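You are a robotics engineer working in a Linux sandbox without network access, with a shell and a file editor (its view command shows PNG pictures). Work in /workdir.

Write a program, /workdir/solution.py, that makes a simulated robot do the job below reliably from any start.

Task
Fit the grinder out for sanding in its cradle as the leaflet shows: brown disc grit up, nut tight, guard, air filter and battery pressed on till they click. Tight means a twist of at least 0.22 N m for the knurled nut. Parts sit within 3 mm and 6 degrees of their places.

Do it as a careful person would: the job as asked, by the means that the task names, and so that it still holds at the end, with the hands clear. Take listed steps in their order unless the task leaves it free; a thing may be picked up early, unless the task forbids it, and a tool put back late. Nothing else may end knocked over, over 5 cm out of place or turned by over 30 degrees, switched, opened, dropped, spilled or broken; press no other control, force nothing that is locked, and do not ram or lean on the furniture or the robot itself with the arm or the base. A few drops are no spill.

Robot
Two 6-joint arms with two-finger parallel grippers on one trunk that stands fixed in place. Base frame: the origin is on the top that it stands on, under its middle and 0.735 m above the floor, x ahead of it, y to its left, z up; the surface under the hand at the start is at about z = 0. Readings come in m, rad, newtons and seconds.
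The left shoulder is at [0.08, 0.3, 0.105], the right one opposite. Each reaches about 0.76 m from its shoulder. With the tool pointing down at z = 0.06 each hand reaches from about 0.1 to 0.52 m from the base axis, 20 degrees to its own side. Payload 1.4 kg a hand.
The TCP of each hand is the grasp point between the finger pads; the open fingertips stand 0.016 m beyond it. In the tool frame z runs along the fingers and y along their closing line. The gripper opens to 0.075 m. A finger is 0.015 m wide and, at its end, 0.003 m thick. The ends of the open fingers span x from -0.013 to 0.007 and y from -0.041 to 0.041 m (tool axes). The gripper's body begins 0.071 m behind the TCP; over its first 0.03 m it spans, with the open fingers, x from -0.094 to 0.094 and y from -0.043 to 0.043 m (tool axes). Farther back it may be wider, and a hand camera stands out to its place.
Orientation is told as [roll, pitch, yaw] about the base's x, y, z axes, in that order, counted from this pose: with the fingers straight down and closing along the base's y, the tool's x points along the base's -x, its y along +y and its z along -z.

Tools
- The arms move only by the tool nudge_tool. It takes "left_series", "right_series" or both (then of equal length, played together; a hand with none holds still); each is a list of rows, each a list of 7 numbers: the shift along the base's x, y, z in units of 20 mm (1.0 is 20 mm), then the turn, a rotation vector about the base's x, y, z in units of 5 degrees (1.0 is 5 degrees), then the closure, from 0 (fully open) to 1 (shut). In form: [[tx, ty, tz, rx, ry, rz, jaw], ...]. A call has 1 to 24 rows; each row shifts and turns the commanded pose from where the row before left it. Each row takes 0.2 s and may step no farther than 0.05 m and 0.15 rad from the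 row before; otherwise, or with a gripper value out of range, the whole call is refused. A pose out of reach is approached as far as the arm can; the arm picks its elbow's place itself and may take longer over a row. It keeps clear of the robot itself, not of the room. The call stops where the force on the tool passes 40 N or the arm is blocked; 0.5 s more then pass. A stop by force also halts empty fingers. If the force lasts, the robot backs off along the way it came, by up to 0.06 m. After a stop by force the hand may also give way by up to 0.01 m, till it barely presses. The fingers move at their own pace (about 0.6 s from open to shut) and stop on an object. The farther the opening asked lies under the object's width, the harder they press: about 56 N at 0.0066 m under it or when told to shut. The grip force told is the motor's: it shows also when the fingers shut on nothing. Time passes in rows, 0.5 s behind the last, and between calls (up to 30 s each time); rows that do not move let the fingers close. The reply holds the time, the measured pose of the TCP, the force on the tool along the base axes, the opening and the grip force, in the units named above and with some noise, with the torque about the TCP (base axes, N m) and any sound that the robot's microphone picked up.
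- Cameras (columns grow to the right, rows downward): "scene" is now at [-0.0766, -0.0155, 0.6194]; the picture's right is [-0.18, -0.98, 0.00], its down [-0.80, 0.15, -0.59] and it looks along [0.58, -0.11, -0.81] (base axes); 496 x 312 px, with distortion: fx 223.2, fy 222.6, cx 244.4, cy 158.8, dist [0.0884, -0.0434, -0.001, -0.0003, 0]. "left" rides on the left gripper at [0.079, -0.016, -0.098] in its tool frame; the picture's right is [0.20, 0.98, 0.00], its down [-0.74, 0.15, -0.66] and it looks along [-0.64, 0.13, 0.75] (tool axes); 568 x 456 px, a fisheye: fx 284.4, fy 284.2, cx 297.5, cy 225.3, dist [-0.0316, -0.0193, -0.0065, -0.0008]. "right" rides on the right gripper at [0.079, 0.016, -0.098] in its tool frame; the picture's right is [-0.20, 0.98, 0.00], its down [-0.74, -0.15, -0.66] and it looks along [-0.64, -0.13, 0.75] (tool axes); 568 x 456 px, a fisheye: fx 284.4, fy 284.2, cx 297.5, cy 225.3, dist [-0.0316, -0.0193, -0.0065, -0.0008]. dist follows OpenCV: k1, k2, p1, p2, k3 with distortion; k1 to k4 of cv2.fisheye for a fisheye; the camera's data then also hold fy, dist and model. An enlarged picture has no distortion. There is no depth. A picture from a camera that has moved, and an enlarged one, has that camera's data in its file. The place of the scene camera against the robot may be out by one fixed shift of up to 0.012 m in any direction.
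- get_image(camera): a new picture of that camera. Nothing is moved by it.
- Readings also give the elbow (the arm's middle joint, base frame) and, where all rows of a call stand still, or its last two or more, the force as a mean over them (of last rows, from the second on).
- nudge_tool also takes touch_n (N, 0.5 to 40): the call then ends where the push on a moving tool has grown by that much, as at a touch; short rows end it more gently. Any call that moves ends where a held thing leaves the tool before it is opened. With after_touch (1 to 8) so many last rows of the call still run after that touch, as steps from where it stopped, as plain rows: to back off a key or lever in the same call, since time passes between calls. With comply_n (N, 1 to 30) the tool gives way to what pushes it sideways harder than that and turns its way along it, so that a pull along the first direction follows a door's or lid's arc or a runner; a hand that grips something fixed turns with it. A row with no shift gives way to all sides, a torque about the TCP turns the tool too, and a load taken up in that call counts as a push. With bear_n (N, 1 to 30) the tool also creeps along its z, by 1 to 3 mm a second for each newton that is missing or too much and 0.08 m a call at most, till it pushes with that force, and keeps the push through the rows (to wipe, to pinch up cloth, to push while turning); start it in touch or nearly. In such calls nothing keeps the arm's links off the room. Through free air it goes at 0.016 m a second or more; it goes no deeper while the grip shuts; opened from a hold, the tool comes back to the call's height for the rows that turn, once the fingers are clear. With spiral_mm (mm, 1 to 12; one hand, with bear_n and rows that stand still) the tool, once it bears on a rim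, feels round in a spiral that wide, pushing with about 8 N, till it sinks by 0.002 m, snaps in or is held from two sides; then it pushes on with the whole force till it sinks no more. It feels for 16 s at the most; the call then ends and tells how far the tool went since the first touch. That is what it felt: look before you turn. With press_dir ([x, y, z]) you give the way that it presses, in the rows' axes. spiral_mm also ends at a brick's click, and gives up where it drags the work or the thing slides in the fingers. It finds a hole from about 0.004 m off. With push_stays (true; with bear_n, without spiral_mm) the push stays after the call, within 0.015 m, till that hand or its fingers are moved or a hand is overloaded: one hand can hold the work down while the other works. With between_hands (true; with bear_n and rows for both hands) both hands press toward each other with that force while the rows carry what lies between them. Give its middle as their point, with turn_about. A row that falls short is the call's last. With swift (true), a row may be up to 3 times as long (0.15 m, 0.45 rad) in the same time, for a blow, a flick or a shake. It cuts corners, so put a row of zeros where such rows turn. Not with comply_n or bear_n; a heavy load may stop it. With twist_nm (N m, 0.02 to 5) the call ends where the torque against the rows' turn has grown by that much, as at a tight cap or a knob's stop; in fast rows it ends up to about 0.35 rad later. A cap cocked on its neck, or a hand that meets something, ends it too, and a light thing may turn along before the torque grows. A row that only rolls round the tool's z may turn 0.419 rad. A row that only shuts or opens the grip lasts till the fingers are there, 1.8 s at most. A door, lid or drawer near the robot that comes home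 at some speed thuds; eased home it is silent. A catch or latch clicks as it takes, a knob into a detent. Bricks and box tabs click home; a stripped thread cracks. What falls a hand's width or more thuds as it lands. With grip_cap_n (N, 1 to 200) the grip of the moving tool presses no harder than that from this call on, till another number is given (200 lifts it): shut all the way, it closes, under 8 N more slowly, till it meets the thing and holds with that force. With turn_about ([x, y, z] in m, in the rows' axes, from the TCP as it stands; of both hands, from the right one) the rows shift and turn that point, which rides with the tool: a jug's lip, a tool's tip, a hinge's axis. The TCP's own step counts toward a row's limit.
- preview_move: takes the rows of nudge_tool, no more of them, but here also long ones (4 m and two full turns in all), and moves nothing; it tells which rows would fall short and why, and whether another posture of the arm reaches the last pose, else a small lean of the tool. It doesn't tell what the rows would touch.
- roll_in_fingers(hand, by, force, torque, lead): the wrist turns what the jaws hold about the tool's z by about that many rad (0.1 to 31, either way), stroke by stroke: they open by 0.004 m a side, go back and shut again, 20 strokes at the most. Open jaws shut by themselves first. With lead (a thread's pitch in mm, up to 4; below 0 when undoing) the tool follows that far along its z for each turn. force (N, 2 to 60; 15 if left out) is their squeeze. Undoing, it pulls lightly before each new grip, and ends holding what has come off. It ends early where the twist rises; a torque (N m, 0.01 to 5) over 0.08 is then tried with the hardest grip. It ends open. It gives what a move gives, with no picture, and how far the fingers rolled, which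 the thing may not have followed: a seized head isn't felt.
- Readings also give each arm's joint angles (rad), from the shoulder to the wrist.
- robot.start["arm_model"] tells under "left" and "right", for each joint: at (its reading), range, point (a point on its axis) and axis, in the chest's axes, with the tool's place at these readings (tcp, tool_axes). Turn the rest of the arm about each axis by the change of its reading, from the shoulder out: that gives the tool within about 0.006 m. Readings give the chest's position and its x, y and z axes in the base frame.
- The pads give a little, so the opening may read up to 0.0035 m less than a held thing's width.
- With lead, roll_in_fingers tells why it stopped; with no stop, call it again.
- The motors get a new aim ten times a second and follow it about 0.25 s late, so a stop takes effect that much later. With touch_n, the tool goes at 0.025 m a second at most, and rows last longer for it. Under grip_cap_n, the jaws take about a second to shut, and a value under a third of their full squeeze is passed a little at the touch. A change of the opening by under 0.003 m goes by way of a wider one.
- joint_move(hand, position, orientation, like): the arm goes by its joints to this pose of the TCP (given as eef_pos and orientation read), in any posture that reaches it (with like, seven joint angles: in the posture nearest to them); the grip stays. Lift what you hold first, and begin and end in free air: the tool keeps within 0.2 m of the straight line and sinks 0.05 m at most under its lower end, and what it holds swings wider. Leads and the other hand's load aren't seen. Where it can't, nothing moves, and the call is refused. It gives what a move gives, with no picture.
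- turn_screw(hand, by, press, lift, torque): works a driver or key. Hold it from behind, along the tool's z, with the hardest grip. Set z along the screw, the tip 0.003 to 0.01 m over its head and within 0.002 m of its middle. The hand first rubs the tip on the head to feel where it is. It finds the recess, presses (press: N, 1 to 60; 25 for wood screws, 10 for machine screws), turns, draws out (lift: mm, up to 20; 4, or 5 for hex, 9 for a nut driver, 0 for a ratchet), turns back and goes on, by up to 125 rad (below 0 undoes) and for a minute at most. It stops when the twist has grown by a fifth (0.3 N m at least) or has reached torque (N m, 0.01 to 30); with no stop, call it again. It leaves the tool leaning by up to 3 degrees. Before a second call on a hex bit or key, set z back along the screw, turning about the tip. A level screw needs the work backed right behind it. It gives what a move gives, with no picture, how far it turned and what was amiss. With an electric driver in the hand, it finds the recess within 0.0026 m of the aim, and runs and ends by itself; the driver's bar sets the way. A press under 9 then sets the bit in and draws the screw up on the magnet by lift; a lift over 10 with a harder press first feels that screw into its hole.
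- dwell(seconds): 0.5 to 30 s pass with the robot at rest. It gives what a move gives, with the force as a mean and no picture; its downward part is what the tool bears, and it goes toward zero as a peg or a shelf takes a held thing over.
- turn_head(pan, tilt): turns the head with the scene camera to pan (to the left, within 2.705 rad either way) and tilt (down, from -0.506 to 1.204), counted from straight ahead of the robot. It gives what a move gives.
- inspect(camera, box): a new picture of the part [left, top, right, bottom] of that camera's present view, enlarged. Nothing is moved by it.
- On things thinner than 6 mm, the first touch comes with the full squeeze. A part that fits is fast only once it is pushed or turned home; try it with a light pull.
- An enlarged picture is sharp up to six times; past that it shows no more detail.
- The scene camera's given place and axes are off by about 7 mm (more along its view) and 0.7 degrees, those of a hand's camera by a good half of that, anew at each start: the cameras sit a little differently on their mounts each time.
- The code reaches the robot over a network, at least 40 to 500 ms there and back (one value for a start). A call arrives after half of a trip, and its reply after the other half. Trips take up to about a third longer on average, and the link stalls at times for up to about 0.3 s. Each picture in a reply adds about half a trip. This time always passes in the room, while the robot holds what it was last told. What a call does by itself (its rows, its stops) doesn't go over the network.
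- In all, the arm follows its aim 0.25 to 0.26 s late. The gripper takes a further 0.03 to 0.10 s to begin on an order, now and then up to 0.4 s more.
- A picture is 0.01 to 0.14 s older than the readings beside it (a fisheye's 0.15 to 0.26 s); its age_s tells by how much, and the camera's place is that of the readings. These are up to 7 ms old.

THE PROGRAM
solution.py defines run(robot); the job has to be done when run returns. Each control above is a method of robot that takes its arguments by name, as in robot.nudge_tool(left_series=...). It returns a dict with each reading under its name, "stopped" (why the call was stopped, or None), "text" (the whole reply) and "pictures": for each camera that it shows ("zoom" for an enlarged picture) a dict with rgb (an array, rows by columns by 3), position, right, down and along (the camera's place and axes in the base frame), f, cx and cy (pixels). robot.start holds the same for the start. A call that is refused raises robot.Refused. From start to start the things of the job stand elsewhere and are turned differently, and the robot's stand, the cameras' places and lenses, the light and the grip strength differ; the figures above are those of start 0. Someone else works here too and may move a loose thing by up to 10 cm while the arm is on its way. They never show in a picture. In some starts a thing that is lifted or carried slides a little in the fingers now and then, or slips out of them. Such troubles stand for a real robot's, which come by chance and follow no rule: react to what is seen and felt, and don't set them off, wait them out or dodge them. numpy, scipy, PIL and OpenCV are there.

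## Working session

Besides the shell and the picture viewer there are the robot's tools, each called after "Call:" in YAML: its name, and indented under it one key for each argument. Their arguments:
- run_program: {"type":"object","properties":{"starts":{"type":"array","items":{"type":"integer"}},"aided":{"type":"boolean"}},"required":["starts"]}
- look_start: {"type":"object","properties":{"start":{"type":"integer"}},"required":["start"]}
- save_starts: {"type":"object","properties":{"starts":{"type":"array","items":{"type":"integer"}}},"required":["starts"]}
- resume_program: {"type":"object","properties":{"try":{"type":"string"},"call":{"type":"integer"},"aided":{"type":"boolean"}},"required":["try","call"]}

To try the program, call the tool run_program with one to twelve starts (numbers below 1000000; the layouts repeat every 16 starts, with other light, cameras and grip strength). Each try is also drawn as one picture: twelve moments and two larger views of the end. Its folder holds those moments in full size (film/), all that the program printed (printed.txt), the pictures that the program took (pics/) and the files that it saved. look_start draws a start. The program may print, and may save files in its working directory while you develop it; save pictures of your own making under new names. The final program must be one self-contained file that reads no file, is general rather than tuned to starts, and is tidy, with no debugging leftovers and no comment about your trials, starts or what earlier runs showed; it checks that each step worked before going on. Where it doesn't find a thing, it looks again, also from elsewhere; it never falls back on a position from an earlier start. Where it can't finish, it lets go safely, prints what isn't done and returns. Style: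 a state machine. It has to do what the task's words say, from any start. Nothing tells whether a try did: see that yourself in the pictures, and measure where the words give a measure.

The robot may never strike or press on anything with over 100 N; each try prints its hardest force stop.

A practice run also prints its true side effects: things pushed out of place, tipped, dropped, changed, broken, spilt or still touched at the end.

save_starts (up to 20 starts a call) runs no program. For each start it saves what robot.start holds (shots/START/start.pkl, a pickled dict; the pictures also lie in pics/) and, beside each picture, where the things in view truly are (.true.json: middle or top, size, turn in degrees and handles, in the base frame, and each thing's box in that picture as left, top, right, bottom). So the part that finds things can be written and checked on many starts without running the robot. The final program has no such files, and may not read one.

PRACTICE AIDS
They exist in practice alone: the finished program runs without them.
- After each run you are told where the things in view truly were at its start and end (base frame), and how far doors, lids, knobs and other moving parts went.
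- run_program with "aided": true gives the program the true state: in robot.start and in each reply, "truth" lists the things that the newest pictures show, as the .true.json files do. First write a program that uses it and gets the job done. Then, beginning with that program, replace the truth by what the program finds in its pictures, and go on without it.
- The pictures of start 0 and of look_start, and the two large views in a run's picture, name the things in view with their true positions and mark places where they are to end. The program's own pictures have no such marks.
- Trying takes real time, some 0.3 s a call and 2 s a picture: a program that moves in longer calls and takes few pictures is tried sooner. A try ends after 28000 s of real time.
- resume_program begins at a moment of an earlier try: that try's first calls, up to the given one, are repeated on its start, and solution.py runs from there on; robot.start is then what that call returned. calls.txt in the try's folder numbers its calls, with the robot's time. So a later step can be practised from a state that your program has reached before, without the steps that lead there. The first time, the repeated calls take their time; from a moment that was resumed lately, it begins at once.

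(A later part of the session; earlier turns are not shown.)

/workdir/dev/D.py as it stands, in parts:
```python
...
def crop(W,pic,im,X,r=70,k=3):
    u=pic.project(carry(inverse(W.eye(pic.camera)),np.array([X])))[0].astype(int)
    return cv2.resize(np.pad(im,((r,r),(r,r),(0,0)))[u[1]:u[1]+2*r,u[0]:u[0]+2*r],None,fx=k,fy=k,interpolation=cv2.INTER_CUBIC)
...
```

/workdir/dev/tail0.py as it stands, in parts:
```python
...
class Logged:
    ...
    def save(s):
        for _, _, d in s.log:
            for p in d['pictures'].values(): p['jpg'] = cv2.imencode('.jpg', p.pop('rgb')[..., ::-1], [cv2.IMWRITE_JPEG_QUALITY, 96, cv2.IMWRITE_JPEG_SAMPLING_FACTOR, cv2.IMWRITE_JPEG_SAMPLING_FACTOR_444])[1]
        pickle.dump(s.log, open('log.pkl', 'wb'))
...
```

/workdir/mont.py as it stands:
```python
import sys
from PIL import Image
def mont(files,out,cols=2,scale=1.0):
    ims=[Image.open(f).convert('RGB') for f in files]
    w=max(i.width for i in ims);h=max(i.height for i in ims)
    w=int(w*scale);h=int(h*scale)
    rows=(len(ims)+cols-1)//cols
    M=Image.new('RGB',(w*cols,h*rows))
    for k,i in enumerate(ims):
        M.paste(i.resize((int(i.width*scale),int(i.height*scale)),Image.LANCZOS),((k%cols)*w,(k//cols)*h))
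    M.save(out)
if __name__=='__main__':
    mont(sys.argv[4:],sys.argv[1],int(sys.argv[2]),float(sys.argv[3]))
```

```bash
cd /workdir && grep -n "def flip_nut" -A22 solution.py; grep -n -i "nut" solution.py | sed -n 1,70p; head -5 runs/057_start241/calls.txt; grep -n -i "twist\|roll_in" runs/057_start241/calls.txt | tail -8 | cut -c1-400
```

```text
2364:    def flip_nut(self, picture):
2365-        """The nut looks much the same either way up, unless it is seen from very near. Tells whether it was mistaken."""
2366-        (_, before), (flipped, after) = (self.best_of(picture, [self.world.value["nut"] @ flip], spread(2, 5))
2367-                                         for flip in (np.eye(4), overturn(7)))
2368-        if after < max(before + 0.1, FAIR_FIT):
2369-            return False
2370-        self.world.put("nut", flipped, spread(2, 5), self.holder)
2371-        return True
2372-
2373-    def has_swung(self, picture):
2374-        """Tells whether the part is seen to have swung far about the line between the fingertips."""
2375-        swings = shift(z=0.01) @ turn(1, np.arange(-48, 49, 12) * DEG) @ shift(z=-0.01) @ self.world.value[self.name]
2376-        hold, quality = self.best_of(picture, swings, spread(4, 4))
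2377-        if quality > GOOD_FIT:
2378-            self.world.value[self.name] = hold
2379-        return quality > GOOD_FIT and self.is_seen_in_hand(picture)
2380-
2381-    def is_held(self):
2382-        if not self.is_gripped():
2383-            return False
2384-        picture = self.eyes.close_up(self.side, self.eyes.points_of(self.name))
2385-        if self.name == "nut" and self.flip_nut(picture):
2386-            self.takes[self.side] = replace(self.take, direct=True)
1:"""Fits a cordless grinder out for sanding: guard, flange, pad, disc, nut, air filter, battery.
406:def nut_shape():
1385:    "nut": Kind(nut_shape(), symmetry=0),
1765:NUT_GRIP_HEIGHT = 0.1595
1894:    "nut": Part("knurled nut", (0, 0, 0.153), SPINDLE_TOP, 0.1605, ring_grips(40), play=0.002,
2113:        """The side, the grip and the falling angles about the spindle that give the nut its longest easy turn."""
2114:        angles, obstacles, options = -np.arange(0, 720, STROKE_STEP) * DEG, self.planner.obstacles(("nut",)), []
2115:        places = self.world.pose("grinder") @ turn(2, angles[:len(angles) // 2, None]) @ raised((NUT_GRIP_HEIGHT, SPINDLE_TOP))
2116:        for side, grip in product(SIDES, PARTS["nut"].grips):
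2123:            raise Setback("there is no room to turn the nut")
2157:NUT_PITCH, MOST_NUT_TURNS = 0.0014, 9
2327:        if self.name == "nut" and self.handled and self.flip_nut(picture):
2328:            self.world.rest_if_flat("nut")
2329:            raise Setback("the nut lies the other way up")
2364:    def flip_nut(self, picture):
2365:        """The nut looks much the same either way up, unless it is seen from very near. Tells whether it was mistaken."""
2366:        (_, before), (flipped, after) = (self.best_of(picture, [self.world.value["nut"] @ flip], spread(2, 5))
2370:        self.world.put("nut", flipped, spread(2, 5), self.holder)
2385:        if self.name == "nut" and self.flip_nut(picture):
2462:    # The nut on the spindle
2464:    def tools_at_nut(self, above=0.0):
2465:        return self.world.pose("grinder") @ shift(z=NUT_GRIP_HEIGHT + above) @ self.stroke
2468:        """Looks whether the nut stands straight on the spindle, and as high as its turns should have left it."""
2469:        height = max(self.part.release - NUT_PITCH * self.turns, self.part.seat[2])
2471:            self.eyes.lose("nut")
2472:            raise Setback("the nut is not on the spindle")
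2476:    def pinch_nut(self):
2480:            raise Setback("the nut is not between the fingers")
2487:        lever = self.world.pose(self.side)[:3, 3] - self.world.pose("nut")[:3, 3]
2492:        if self.turn_hand(self.tools_at_nut()[step::-1]):
2493:            raise Setback("the hand was stopped at the nut")
2524:        off, top = self.off_seat(), self.part.release - self.part.seat[2] if self.name == "nut" else 0
2529:        return self.reach_nut if self.name == "nut" else self.verify
2705:        return self.reach_nut if self.name == "nut" else self.verify
2707:    def reach_nut(self):
2710:        self.travel(side, near_as_can(side, self.tools_at_nut(0.03)[0]), grip.opening)
2712:            self.arms.follow(side, [near_as_can(side, self.tools_at_nut(above)[0])], SLOW)
2714:        self.arms.home_in(side, self.tools_at_nut()[0])
2715:        return self.try_nut if not threaded else self.tighten if self.height() < self.part.seat[2] + 0.003 else self.screw
2717:    def try_nut(self):
2718:        """A light pull tells whether the nut has caught the thread. If it comes off, it is set on anew."""
2720:        self.pinch_nut()
2722:        world.attach("nut", side)
2723:        world.loosen("nut", spread(1.5, 3))
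2728:            raise Setback("the nut has not caught the thread")
2735:        self.pinch_nut()
2736:        self.turn_hand(self.tools_at_nut()[:2], free=False)
2737:        if self.turn_hand(self.tools_at_nut()[2:], free=False, twist_nm=SEATED_TWIST):
2739:            return self.reach_nut
2744:        self.world.value["nut"] = self.part.at(max(self.height() - NUT_PITCH * turned, self.part.seat[2]))
2745:        if self.turns > MOST_NUT_TURNS:
2747:            raise Setback("the nut does not run down")
2748:        return self.screw if self.turns > 1 or self.is_threaded() else self.try_nut
2752:        self.pinch_nut()
2753:        for step, tool in enumerate(self.tools_at_nut()[1:]):
2755:                raise Setback("the fingers slipped off the nut")
2796:        return self.reach_nut if self.name == "nut" and self.holder == "grinder" else self.find
1 1.6 s turn_head
2 1.6 s get_image
3 5.9 s nudge_tool
4 10.3 s nudge_tool
5 10.4 s inspect
```

```bash
cd /workdir && ls runs/057_start241/pics | wc -l; ls runs/057_start241/pics | tail -60 | tr '\n' ' '; ls dev | head -50
```

```text
278
404_zoom.json 404_zoom.png 412_zoom.json 412_zoom.png 416_right.json 416_right.png 418_zoom.json 418_zoom.png 424_zoom.json 424_zoom.png 426_zoom.json 426_zoom.png 427_zoom.json 427_zoom.png 429_zoom.json 429_zoom.png 430_zoom.json 430_zoom.png 432_zoom.json 432_zoom.png 434_zoom.json 434_zoom.png 435_zoom.json 435_zoom.png 437_zoom.json 437_zoom.png 438_zoom.json 438_zoom.png 446_zoom.json 446_zoom.png 448_right.json 448_right.png 450_zoom.json 450_zoom.png 455_zoom.json 455_zoom.png 459_zoom.json 459_zoom.png 460_zoom.json 460_zoom.png 462_zoom.json 462_zoom.png 463_zoom.json 463_zoom.png 465_zoom.json 465_zoom.png 467_zoom.json 467_zoom.png 469_zoom.json 469_zoom.png 471_zoom.json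 471_zoom.png 472_zoom.json 472_zoom.png 476_zoom.json 476_zoom.png 477_zoom.json 477_zoom.png 485_zoom.json 485_zoom.png C.py
D.py
J.py
L.py
R.py
armfit.py
ba.py
bench.py
cover.py
d.py
dim.json
drops.py
e1.py
e2.py
e3.py
e4.py
e5.py
est.py
f.py
fallen.py
feas.py
fingerfit.py
first.py
fit.py
h.py
kin.py
kin0.py
lib0.py
lib1.py
meet.py
models.py
moved.py
off.py
pinch.py
pp.py
pres.py
replay.py
seek1.py
seekset.py
shape.py
slips.py
solution_v6.py
solution_v7.py
solution_v8.py
src_v1
src_v2
src_v3
src_v4
src_v5
src_v6
```

```bash
cd /workdir && sed -n 400,420p solution.py; sed -n 2155,2175p solution.py; sed -n 2460,2530p solution.py; sed -n 2700,2819p solution.py
```

```text
    s.rod((0, 0, 0.3), (0, 0, 7.3), 19)
    s.drum((19, 0), (19, 7.6))
    s.patch("steel", np.vstack([R * circle(12) + 7.6 * EZ for R in (9, 15)]))
    return s.finish(is_round=True)


def nut_shape():
    s = Shape(2.0)
    s.arc(5.2, 14, (0, 1), (-1, 0))
    s.arc(5.2, 0, (0, -1), (-1, 0))
    s.arc(18.2, 14, (0, 1), (1, 1))
    s.arc(19.45, 11.5, (1, 1), (1, 0), kind=OUTLINE)
    s.arc(19.2, 2.9, (1, -1), (1, 0), kind=OUTLINE)
    s.arc(16.05, 0, (0, -1), (1, -0.6))
    s.rod((0, 0, 2.9), (0, 0, 11.5), 19.55)
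    s.drum((16.3, 0), (19.5, 2.9), (19.5, 11.5), (18.3, 14))
    s.patch("gold", np.vstack([R * circle(12) + z * EZ for R, z in ((9, 14), (15, 14), (16, 6))]))
    return s.finish(is_round=True)


def pad_shape():
DRAG_PUSH, MOST_PUSH, PULL = 3, 20, 0.015
LIGHT_GRIP, FULL_GRIP, EMPTY_GAP = 10, 200, 0.0006
NUT_PITCH, MOST_NUT_TURNS = 0.0014, 9
JOINTS_TWIST, SEATED_TWIST, TIGHT_TWIST = 0.2, 0.25, 0.45
RECKONING_ERRORS = (ArithmeticError, LookupError, ValueError, cv2.error)


class Job:
    """A state machine: each state is a method that returns the next one."""

    def __init__(self, robot):
        self.world = World()
        self.arms, self.eyes = Arms(robot, self.world), Eyes(robot, self.world)
        self.planner, self.chooser = Planner(self.world), Chooser(self.world)
        self.to_do, self.unsure = list(PARTS), ["right", "left"]
        self.side, self.takes, self.tried, self.spin = "left", {}, [], np.eye(4)
        self.handled = False
        self.shifts = self.setbacks = self.attempts = 0
        self.stroke, self.turns, self.caught, self.free_twists = None, 0, False, [JOINTS_TWIST]

    def run(self):
            raise Setback(f"the {self.part.title} does not sit in its place")

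    # The nut on the spindle

    def tools_at_nut(self, above=0.0):
        return self.world.pose("grinder") @ shift(z=NUT_GRIP_HEIGHT + above) @ self.stroke

    def is_threaded(self):
        """Looks whether the nut stands straight on the spindle, and as high as its turns should have left it."""
        height = max(self.part.release - NUT_PITCH * self.turns, self.part.seat[2])
        if self.is_on_seat(self.side, height) is None:
            self.eyes.lose("nut")
            raise Setback("the nut is not on the spindle")
        straight = lean_of(self.on_grinder()) < 2.5 * DEG and norm(self.off_seat()[:2]) < 0.0012
        return self.caught or (straight and self.height() > height - 0.004)

    def pinch_nut(self):
        self.arms.emptied.discard(self.side)
        self.arms.jaws(self.side, 0.0)
        if not self.is_gripped():
            raise Setback("the nut is not between the fingers")

    def turn_hand(self, tools, pace=SWINGING, **options):
        return self.arms.follow(self.side, joint_angles(self.side, tools), pace, **options)

    def twist(self):
        """The reading of the twist about the spindle; it includes the joints' friction."""
        lever = self.world.pose(self.side)[:3, 3] - self.world.pose("nut")[:3, 3]
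        return self.arms.reply[self.side + "_wrist_torque"][2] + np.cross(lever, self.arms.reply[self.side + "_force"])[2]

    def swing_back(self, step=-1):
        self.arms.jaws(self.side, self.take.grip.opening)
        if self.turn_hand(self.tools_at_nut()[step::-1]):
            raise Setback("the hand was stopped at the nut")

    # The states

    def survey(self):
        for side in SIDES:
            self.eyes.mount_hand_camera(side, self.arms.reply)
        self.eyes.mount_scene_camera()
        for side in SIDES:
            self.arms.follow(side, [np.r_[self.world.joints[side][0], PARK[1:]], PARK])
        self.hunt(KINDS)
        return self.look_ahead

    def look_ahead(self):
        """A flange that has to be dragged clear is dragged at once, before the guard narrows the room."""
        takes = {"grinder", "flange"} <= set(self.world.shapes) and self.chooser.best_takes("flange", True, [])
        if takes and takes[0].slide is not None:
            self.to_do.insert(0, "flange")
        return self.find

    def find(self):
        """A part that has been handled or has left its stand may lie anyhow, or even on its seat; others stand upright."""
        for name in ("grinder", self.name):
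            unseen, fallen = self.eyes.unseen.copy(), name == self.name and (self.handled or self.eyes.on_stand(name))
            if name in self.world.shapes or (not fallen and self.hunt([name])):
                continue
            self.check_stands()
            self.eyes.unseen = unseen
            if name != self.name or not self.seek_fallen(name):
                self.eyes.unseen = WORK_AREA.copy()
                raise Setback(f"the {name} was not found")
        off, top = self.off_seat(), self.part.release - self.part.seat[2] if self.name == "nut" else 0
        elsewhere = norm(off[:2]) > 0.003 or off[2] > top + 0.003 or lean_of(self.on_grinder()) > 8 * DEG
        if elsewhere or (self.part.clicks and not self.arms.clicks):
            return self.approach
        self.world.attach(self.name, "grinder")
        return self.reach_nut if self.name == "nut" else self.verify

        return self.release

    def release(self):
        self.world.attach(self.name, "grinder")
        self.let_go()
        return self.reach_nut if self.name == "nut" else self.verify

    def reach_nut(self):
        side, grip, angles = self.chooser.stroke()
        self.takes[side], self.stroke = Take(side, grip, np.eye(4), -EZ, 1, True), turn(2, angles) @ grip.tool
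        self.travel(side, near_as_can(side, self.tools_at_nut(0.03)[0]), grip.opening)
        for above in (0.03, 0.012):
            self.arms.follow(side, [near_as_can(side, self.tools_at_nut(above)[0])], SLOW)
            threaded = self.is_threaded()
        self.arms.home_in(side, self.tools_at_nut()[0])
        return self.try_nut if not threaded else self.tighten if self.height() < self.part.seat[2] + 0.003 else self.screw

    def try_nut(self):
        """A light pull tells whether the nut has caught the thread. If it comes off, it is set on anew."""
        world, side = self.world, self.side
        self.pinch_nut()
        here, height = world.pose(side), self.height()
        world.attach("nut", side)
        world.loosen("nut", spread(1.5, 3))
        self.arms.glide(side, shift(z=SPINDLE_TOP + 0.008 - height) @ here, SLOW, free=False)
        self.look_at_seat(side, "scene")
        if self.height() > height + 0.005:
            self.turns = 0
            raise Setback("the nut has not caught the thread")
        self.arms.glide(side, here, SLOW, free=False)
        self.caught = True
        return self.release

    def screw(self):
        """One stroke; once the joints' friction is taken up, a growing twist cuts it short."""
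        self.pinch_nut()
        self.turn_hand(self.tools_at_nut()[:2], free=False)
        if self.turn_hand(self.tools_at_nut()[2:], free=False, twist_nm=SEATED_TWIST):
            self.let_go()
            return self.reach_nut
        self.free_twists.append(self.twist())
        self.swing_back()
        turned = (len(self.stroke) - 1) * STROKE_STEP / 360
        self.turns += turned
        self.world.value["nut"] = self.part.at(max(self.height() - NUT_PITCH * turned, self.part.seat[2]))
        if self.turns > MOST_NUT_TURNS:
            self.turns, self.caught = 0, False
            raise Setback("the nut does not run down")
        return self.screw if self.turns > 1 or self.is_threaded() else self.try_nut

    def tighten(self):
        """Step by step, till the twist has grown well past what is asked."""
        self.pinch_nut()
        for step, tool in enumerate(self.tools_at_nut()[1:]):
            if self.turn_hand(tool[None], SLOW, free=False):
                raise Setback("the fingers slipped off the nut")
            twist = self.twist() - np.median(self.free_twists)
            if twist > TIGHT_TWIST:
                self.let_go()
                return self.verify
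            if step > 3 and twist < TIGHT_TWIST / 3:
                break
        self.swing_back(step)
        return self.screw

    def verify(self):
        self.check_seat(self.part.seat[2])
        shapes, seat = self.world.shapes, self.part.at(self.part.seat[2]) @ turn(2, yaw_of(self.on_grinder()))
        shapes["grinder"] = shapes["grinder"].with_part(shapes.pop(self.name), seat)
        return self.go_on

    def go_on(self):
        self.to_do.pop(0)
        self.shifts, self.setbacks, self.tried, self.handled = 0, 0, [], False
        return self.find if self.to_do else self.finish

    def take_stock(self):
        """After a setback: finds out whether the hand still has the part, and gets it clear."""
        if self.holder == other(self.side):
            self.let_go()
            self.park()
            self.side = self.holder
        world, side = self.world, self.side
        if self.holder == side:
            if self.part.clicks and self.arms.clicks and norm(self.off_seat()) < 0.01:
                return self.release
            rise = self.part.clear + 0.02 - self.height() if norm(self.off_seat()[:2]) < 0.02 else 0.02
            way = raised(np.linspace(0, max(rise, 0.01), 6)[1:]) @ world.pose(side)
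            self.arms.follow(side, [near_as_can(side, T) for T in way], STEADY)
            if self.is_held():
                return self.carry if self.take.direct else self.set_aside
            if world.gap[side] > self.take.grip.shut_to + EMPTY_GAP:
                return self.put_down
            self.eyes.lose(self.name)
        if self.planner.clearance(side, world.true_joints(side)[None], world.gap[side], self.planner.obstacles()) < ROUTE_CLEARANCE:
            self.let_go()
        return self.reach_nut if self.name == "nut" and self.holder == "grinder" else self.find

    def give_up(self):
        """Puts down what the hand holds and draws the arm back."""
        if self.holder in SIDES and self.setbacks == MOST_SETBACKS + 1 and self.is_gripped():
            self.setbacks += 1
            return self.set_aside
        with suppress(Setback):
            if self.holder not in SIDES:
                self.let_go()
            self.park()
        return self.report

    def finish(self):
        self.park()
        return self.report

    def report(self):
        left = ", ".join(part.title for name, part in PARTS.items() if name in self.to_do)
        print(f"Not done: {left}." if left else "The grinder is fitted out for sanding.")


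def run(robot):
    Job(robot).run()
```

```bash
cd /workdir && ls runs/057_start241/pics/*.png | xargs -n1 basename | tr '\n' ' '; echo; awk '{print $1,$2,$4}' runs/057_start241/calls.txt | grep -v nudge | awk '$2>380 && $2<830' | tr '\n' ';'
```

```text
000_left.png 000_right.png 000_scene.png 002_scene.png 006_zoom.png 007_zoom.png 008_zoom.png 009_zoom.png 010_zoom.png 011_zoom.png 014_right.png 018_left.png 022_right.png 025_zoom.png 031_right.png 034_right.png 043_right.png 045_right.png 052_right.png 056_zoom.png 057_right.png 060_right.png 061_zoom.png 063_right.png 066_right.png 067_zoom.png 069_right.png 070_zoom.png 081_zoom.png 086_left.png 088_zoom.png 103_right.png 109_right.png 111_zoom.png 117_zoom.png 119_zoom.png 120_zoom.png 123_zoom.png 124_zoom.png 126_zoom.png 128_zoom.png 130_zoom.png 131_zoom.png 134_zoom.png 135_zoom.png 141_zoom.png 143_left.png 145_zoom.png 153_zoom.png 155_left.png 157_zoom.png 159_left.png 160_zoom.png 162_left.png 163_zoom.png 165_left.png 166_zoom.png 168_left.png 169_zoom.png 172_zoom.png 173_zoom.png 181_zoom.png 184_left.png 186_zoom.png 194_zoom.png 196_zoom.png 197_zoom.png 199_zoom.png 200_zoom.png 203_zoom.png 204_zoom.png 206_zoom.png 207_zoom.png 209_zoom.png 210_zoom.png 217_zoom.png 219_right.png 221_zoom.png 223_zoom.png 224_zoom.png 228_right.png 230_zoom.png 239_zoom.png 240_zoom.png 241_zoom.png 242_zoom.png 243_zoom.png 244_zoom.png 245_zoom.png 247_right.png 250_right.png 253_right.png 256_zoom.png 261_zoom.png 264_zoom.png 265_zoom.png 267_zoom.png 268_zoom.png 271_zoom.png 273_zoom.png 275_zoom.png 277_zoom.png 278_zoom.png 288_zoom.png 290_zoom.png 298_zoom.png 305_zoom.png 311_zoom.png 402_zoom.png 404_zoom.png 412_zoom.png 416_right.png 418_zoom.png 424_zoom.png 426_zoom.png 427_zoom.png 429_zoom.png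 430_zoom.png 432_zoom.png 434_zoom.png 435_zoom.png 437_zoom.png 438_zoom.png 446_zoom.png 448_right.png 450_zoom.png 455_zoom.png 459_zoom.png 460_zoom.png 462_zoom.png 463_zoom.png 465_zoom.png 467_zoom.png 469_zoom.png 471_zoom.png 472_zoom.png 476_zoom.png 477_zoom.png 485_zoom.png 
169 381.9 inspect;170 382.4 inspect;172 385.8 inspect;173 386.3 inspect;175 389.2 inspect;176 389.8 inspect;182 405.8 inspect;184 410.9 get_image;186 413.8 inspect;188 419.1 inspect;189 419.2 inspect;192 426.5 get_image;194 429.9 inspect;200 444.4 joint_move;202 449.9 inspect;203 450.2 inspect;204 450.3 inspect;205 450.4 inspect;206 450.6 inspect;207 450.7 inspect;208 450.8 inspect;210 457.5 get_image;213 465.9 get_image;216 473.3 get_image;218 476.6 inspect;223 489.4 inspect;226 497.0 inspect;227 497.2 inspect;229 501.1 inspect;230 501.6 inspect;232 504.9 inspect;234 509.1 inspect;236 512.9 inspect;238 515.6 inspect;239 516.1 inspect;244 528.5 joint_move;248 536.5 inspect;250 539.0 inspect;258 557.6 inspect;264 570.4 inspect;270 583.0 inspect;351 776.1 joint_move;355 780.4 inspect;357 783.1 inspect;365 803.5 inspect;366 804.7 joint_move;369 812.5 get_image;371 815.4 inspect;376 826.6 inspect;
```

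```bash
cd /workdir && P=runs/057_start241/pics; python3 mont.py /tmp/a.png 5 0.55 $P/217_zoom.png $P/219_right.png $P/221_zoom.png $P/228_right.png $P/230_zoom.png $P/239_zoom.png $P/240_zoom.png $P/247_right.png $P/250_right.png $P/253_right.png $P/256_zoom.png $P/261_zoom.png $P/264_zoom.png $P/265_zoom.png $P/267_zoom.png $P/288_zoom.png $P/290_zoom.png $P/311_zoom.png $P/402_zoom.png $P/404_zoom.png
```

```text
(no output)
```

View /tmp/a.png

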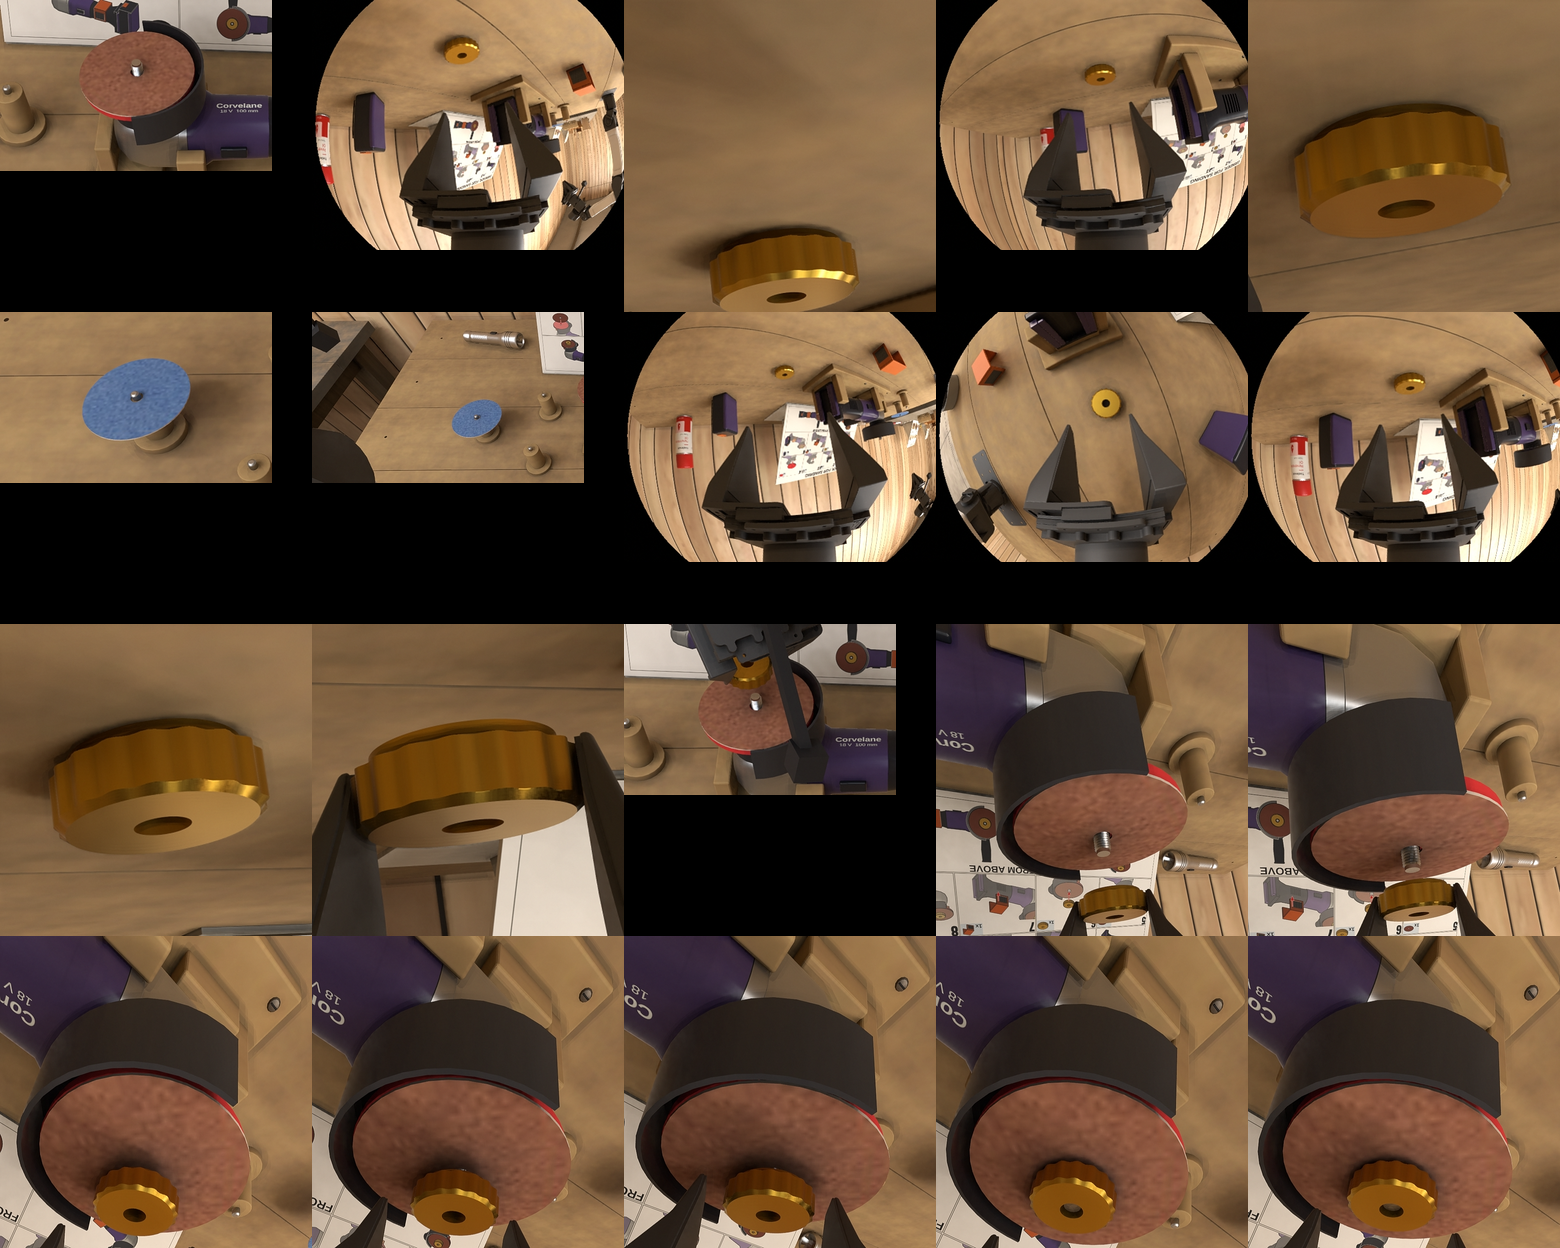

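```bash
cd /workdir && python3 - <<'E'
from PIL import Image
import glob
ims=[]
for s in range(232,244):
    f=sorted(glob.glob(f'runs/057_start{s}/film/11_*.png'))[0]
    im=Image.open(f).convert('RGB'); w,h=im.size
    ims.append(im.crop((int(w*.15),int(h*.2),int(w*.85),int(h*.7))).resize((520,232)))
print(w,h)
M=Image.new('RGB',(520*3,232*4))
for i,im in enumerate(ims): M.paste(im,((i%3)*520,(i//3)*232))
M.save('/tmp/ends.png')
E
ls runs/057_start237/pics/*.png | xargs -n1 basename | tail -62 | tr '\n' ' '; echo;  ls runs/057_start234/pics/*.png | xargs -n1 basename | sed -n 25,85p | tr '\n' ' '
```

```text
640 400
225_zoom.png 227_zoom.png 228_zoom.png 230_zoom.png 232_zoom.png 233_zoom.png 242_zoom.png 244_zoom.png 253_zoom.png 260_zoom.png 266_zoom.png 359_zoom.png 361_zoom.png 369_zoom.png 374_right.png 376_zoom.png 382_zoom.png 384_zoom.png 385_zoom.png 387_zoom.png 388_zoom.png 390_zoom.png 392_zoom.png 393_zoom.png 397_zoom.png 398_zoom.png 408_zoom.png 409_zoom.png 411_zoom.png 413_zoom.png 414_zoom.png 416_zoom.png 417_zoom.png 419_zoom.png 421_zoom.png 423_zoom.png 426_zoom.png 428_zoom.png 429_zoom.png 431_zoom.png 432_zoom.png 439_zoom.png 442_right.png 444_zoom.png 450_zoom.png 453_zoom.png 459_right.png 461_zoom.png 468_zoom.png 471_zoom.png 472_zoom.png 474_zoom.png 475_zoom.png 477_zoom.png 479_zoom.png 481_zoom.png 483_zoom.png 485_zoom.png 486_zoom.png 489_zoom.png 490_zoom.png 498_zoom.png 
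068_zoom.png 069_zoom.png 070_zoom.png 071_zoom.png 076_left.png 080_left.png 082_zoom.png 088_zoom.png 091_zoom.png 092_left.png 096_left.png 097_zoom.png 099_zoom.png 101_zoom.png 102_zoom.png 105_zoom.png 106_zoom.png 114_zoom.png 118_left.png 120_zoom.png 126_zoom.png 132_zoom.png 133_zoom.png 134_zoom.png 135_zoom.png 136_zoom.png 137_zoom.png 138_zoom.png 139_zoom.png 140_zoom.png 144_left.png 146_left.png 148_zoom.png 154_zoom.png 158_zoom.png 159_zoom.png 161_zoom.png 162_zoom.png 164_zoom.png 166_zoom.png 169_zoom.png 171_zoom.png 172_zoom.png 174_zoom.png 175_zoom.png 180_zoom.png 182_left.png 184_zoom.png 192_zoom.png 194_left.png 195_zoom.png 197_left.png 199_zoom.png 201_left.png 202_zoom.png 204_left.png 205_zoom.png 207_left.png 208_zoom.png 210_left.png 211_zoom.png 
```

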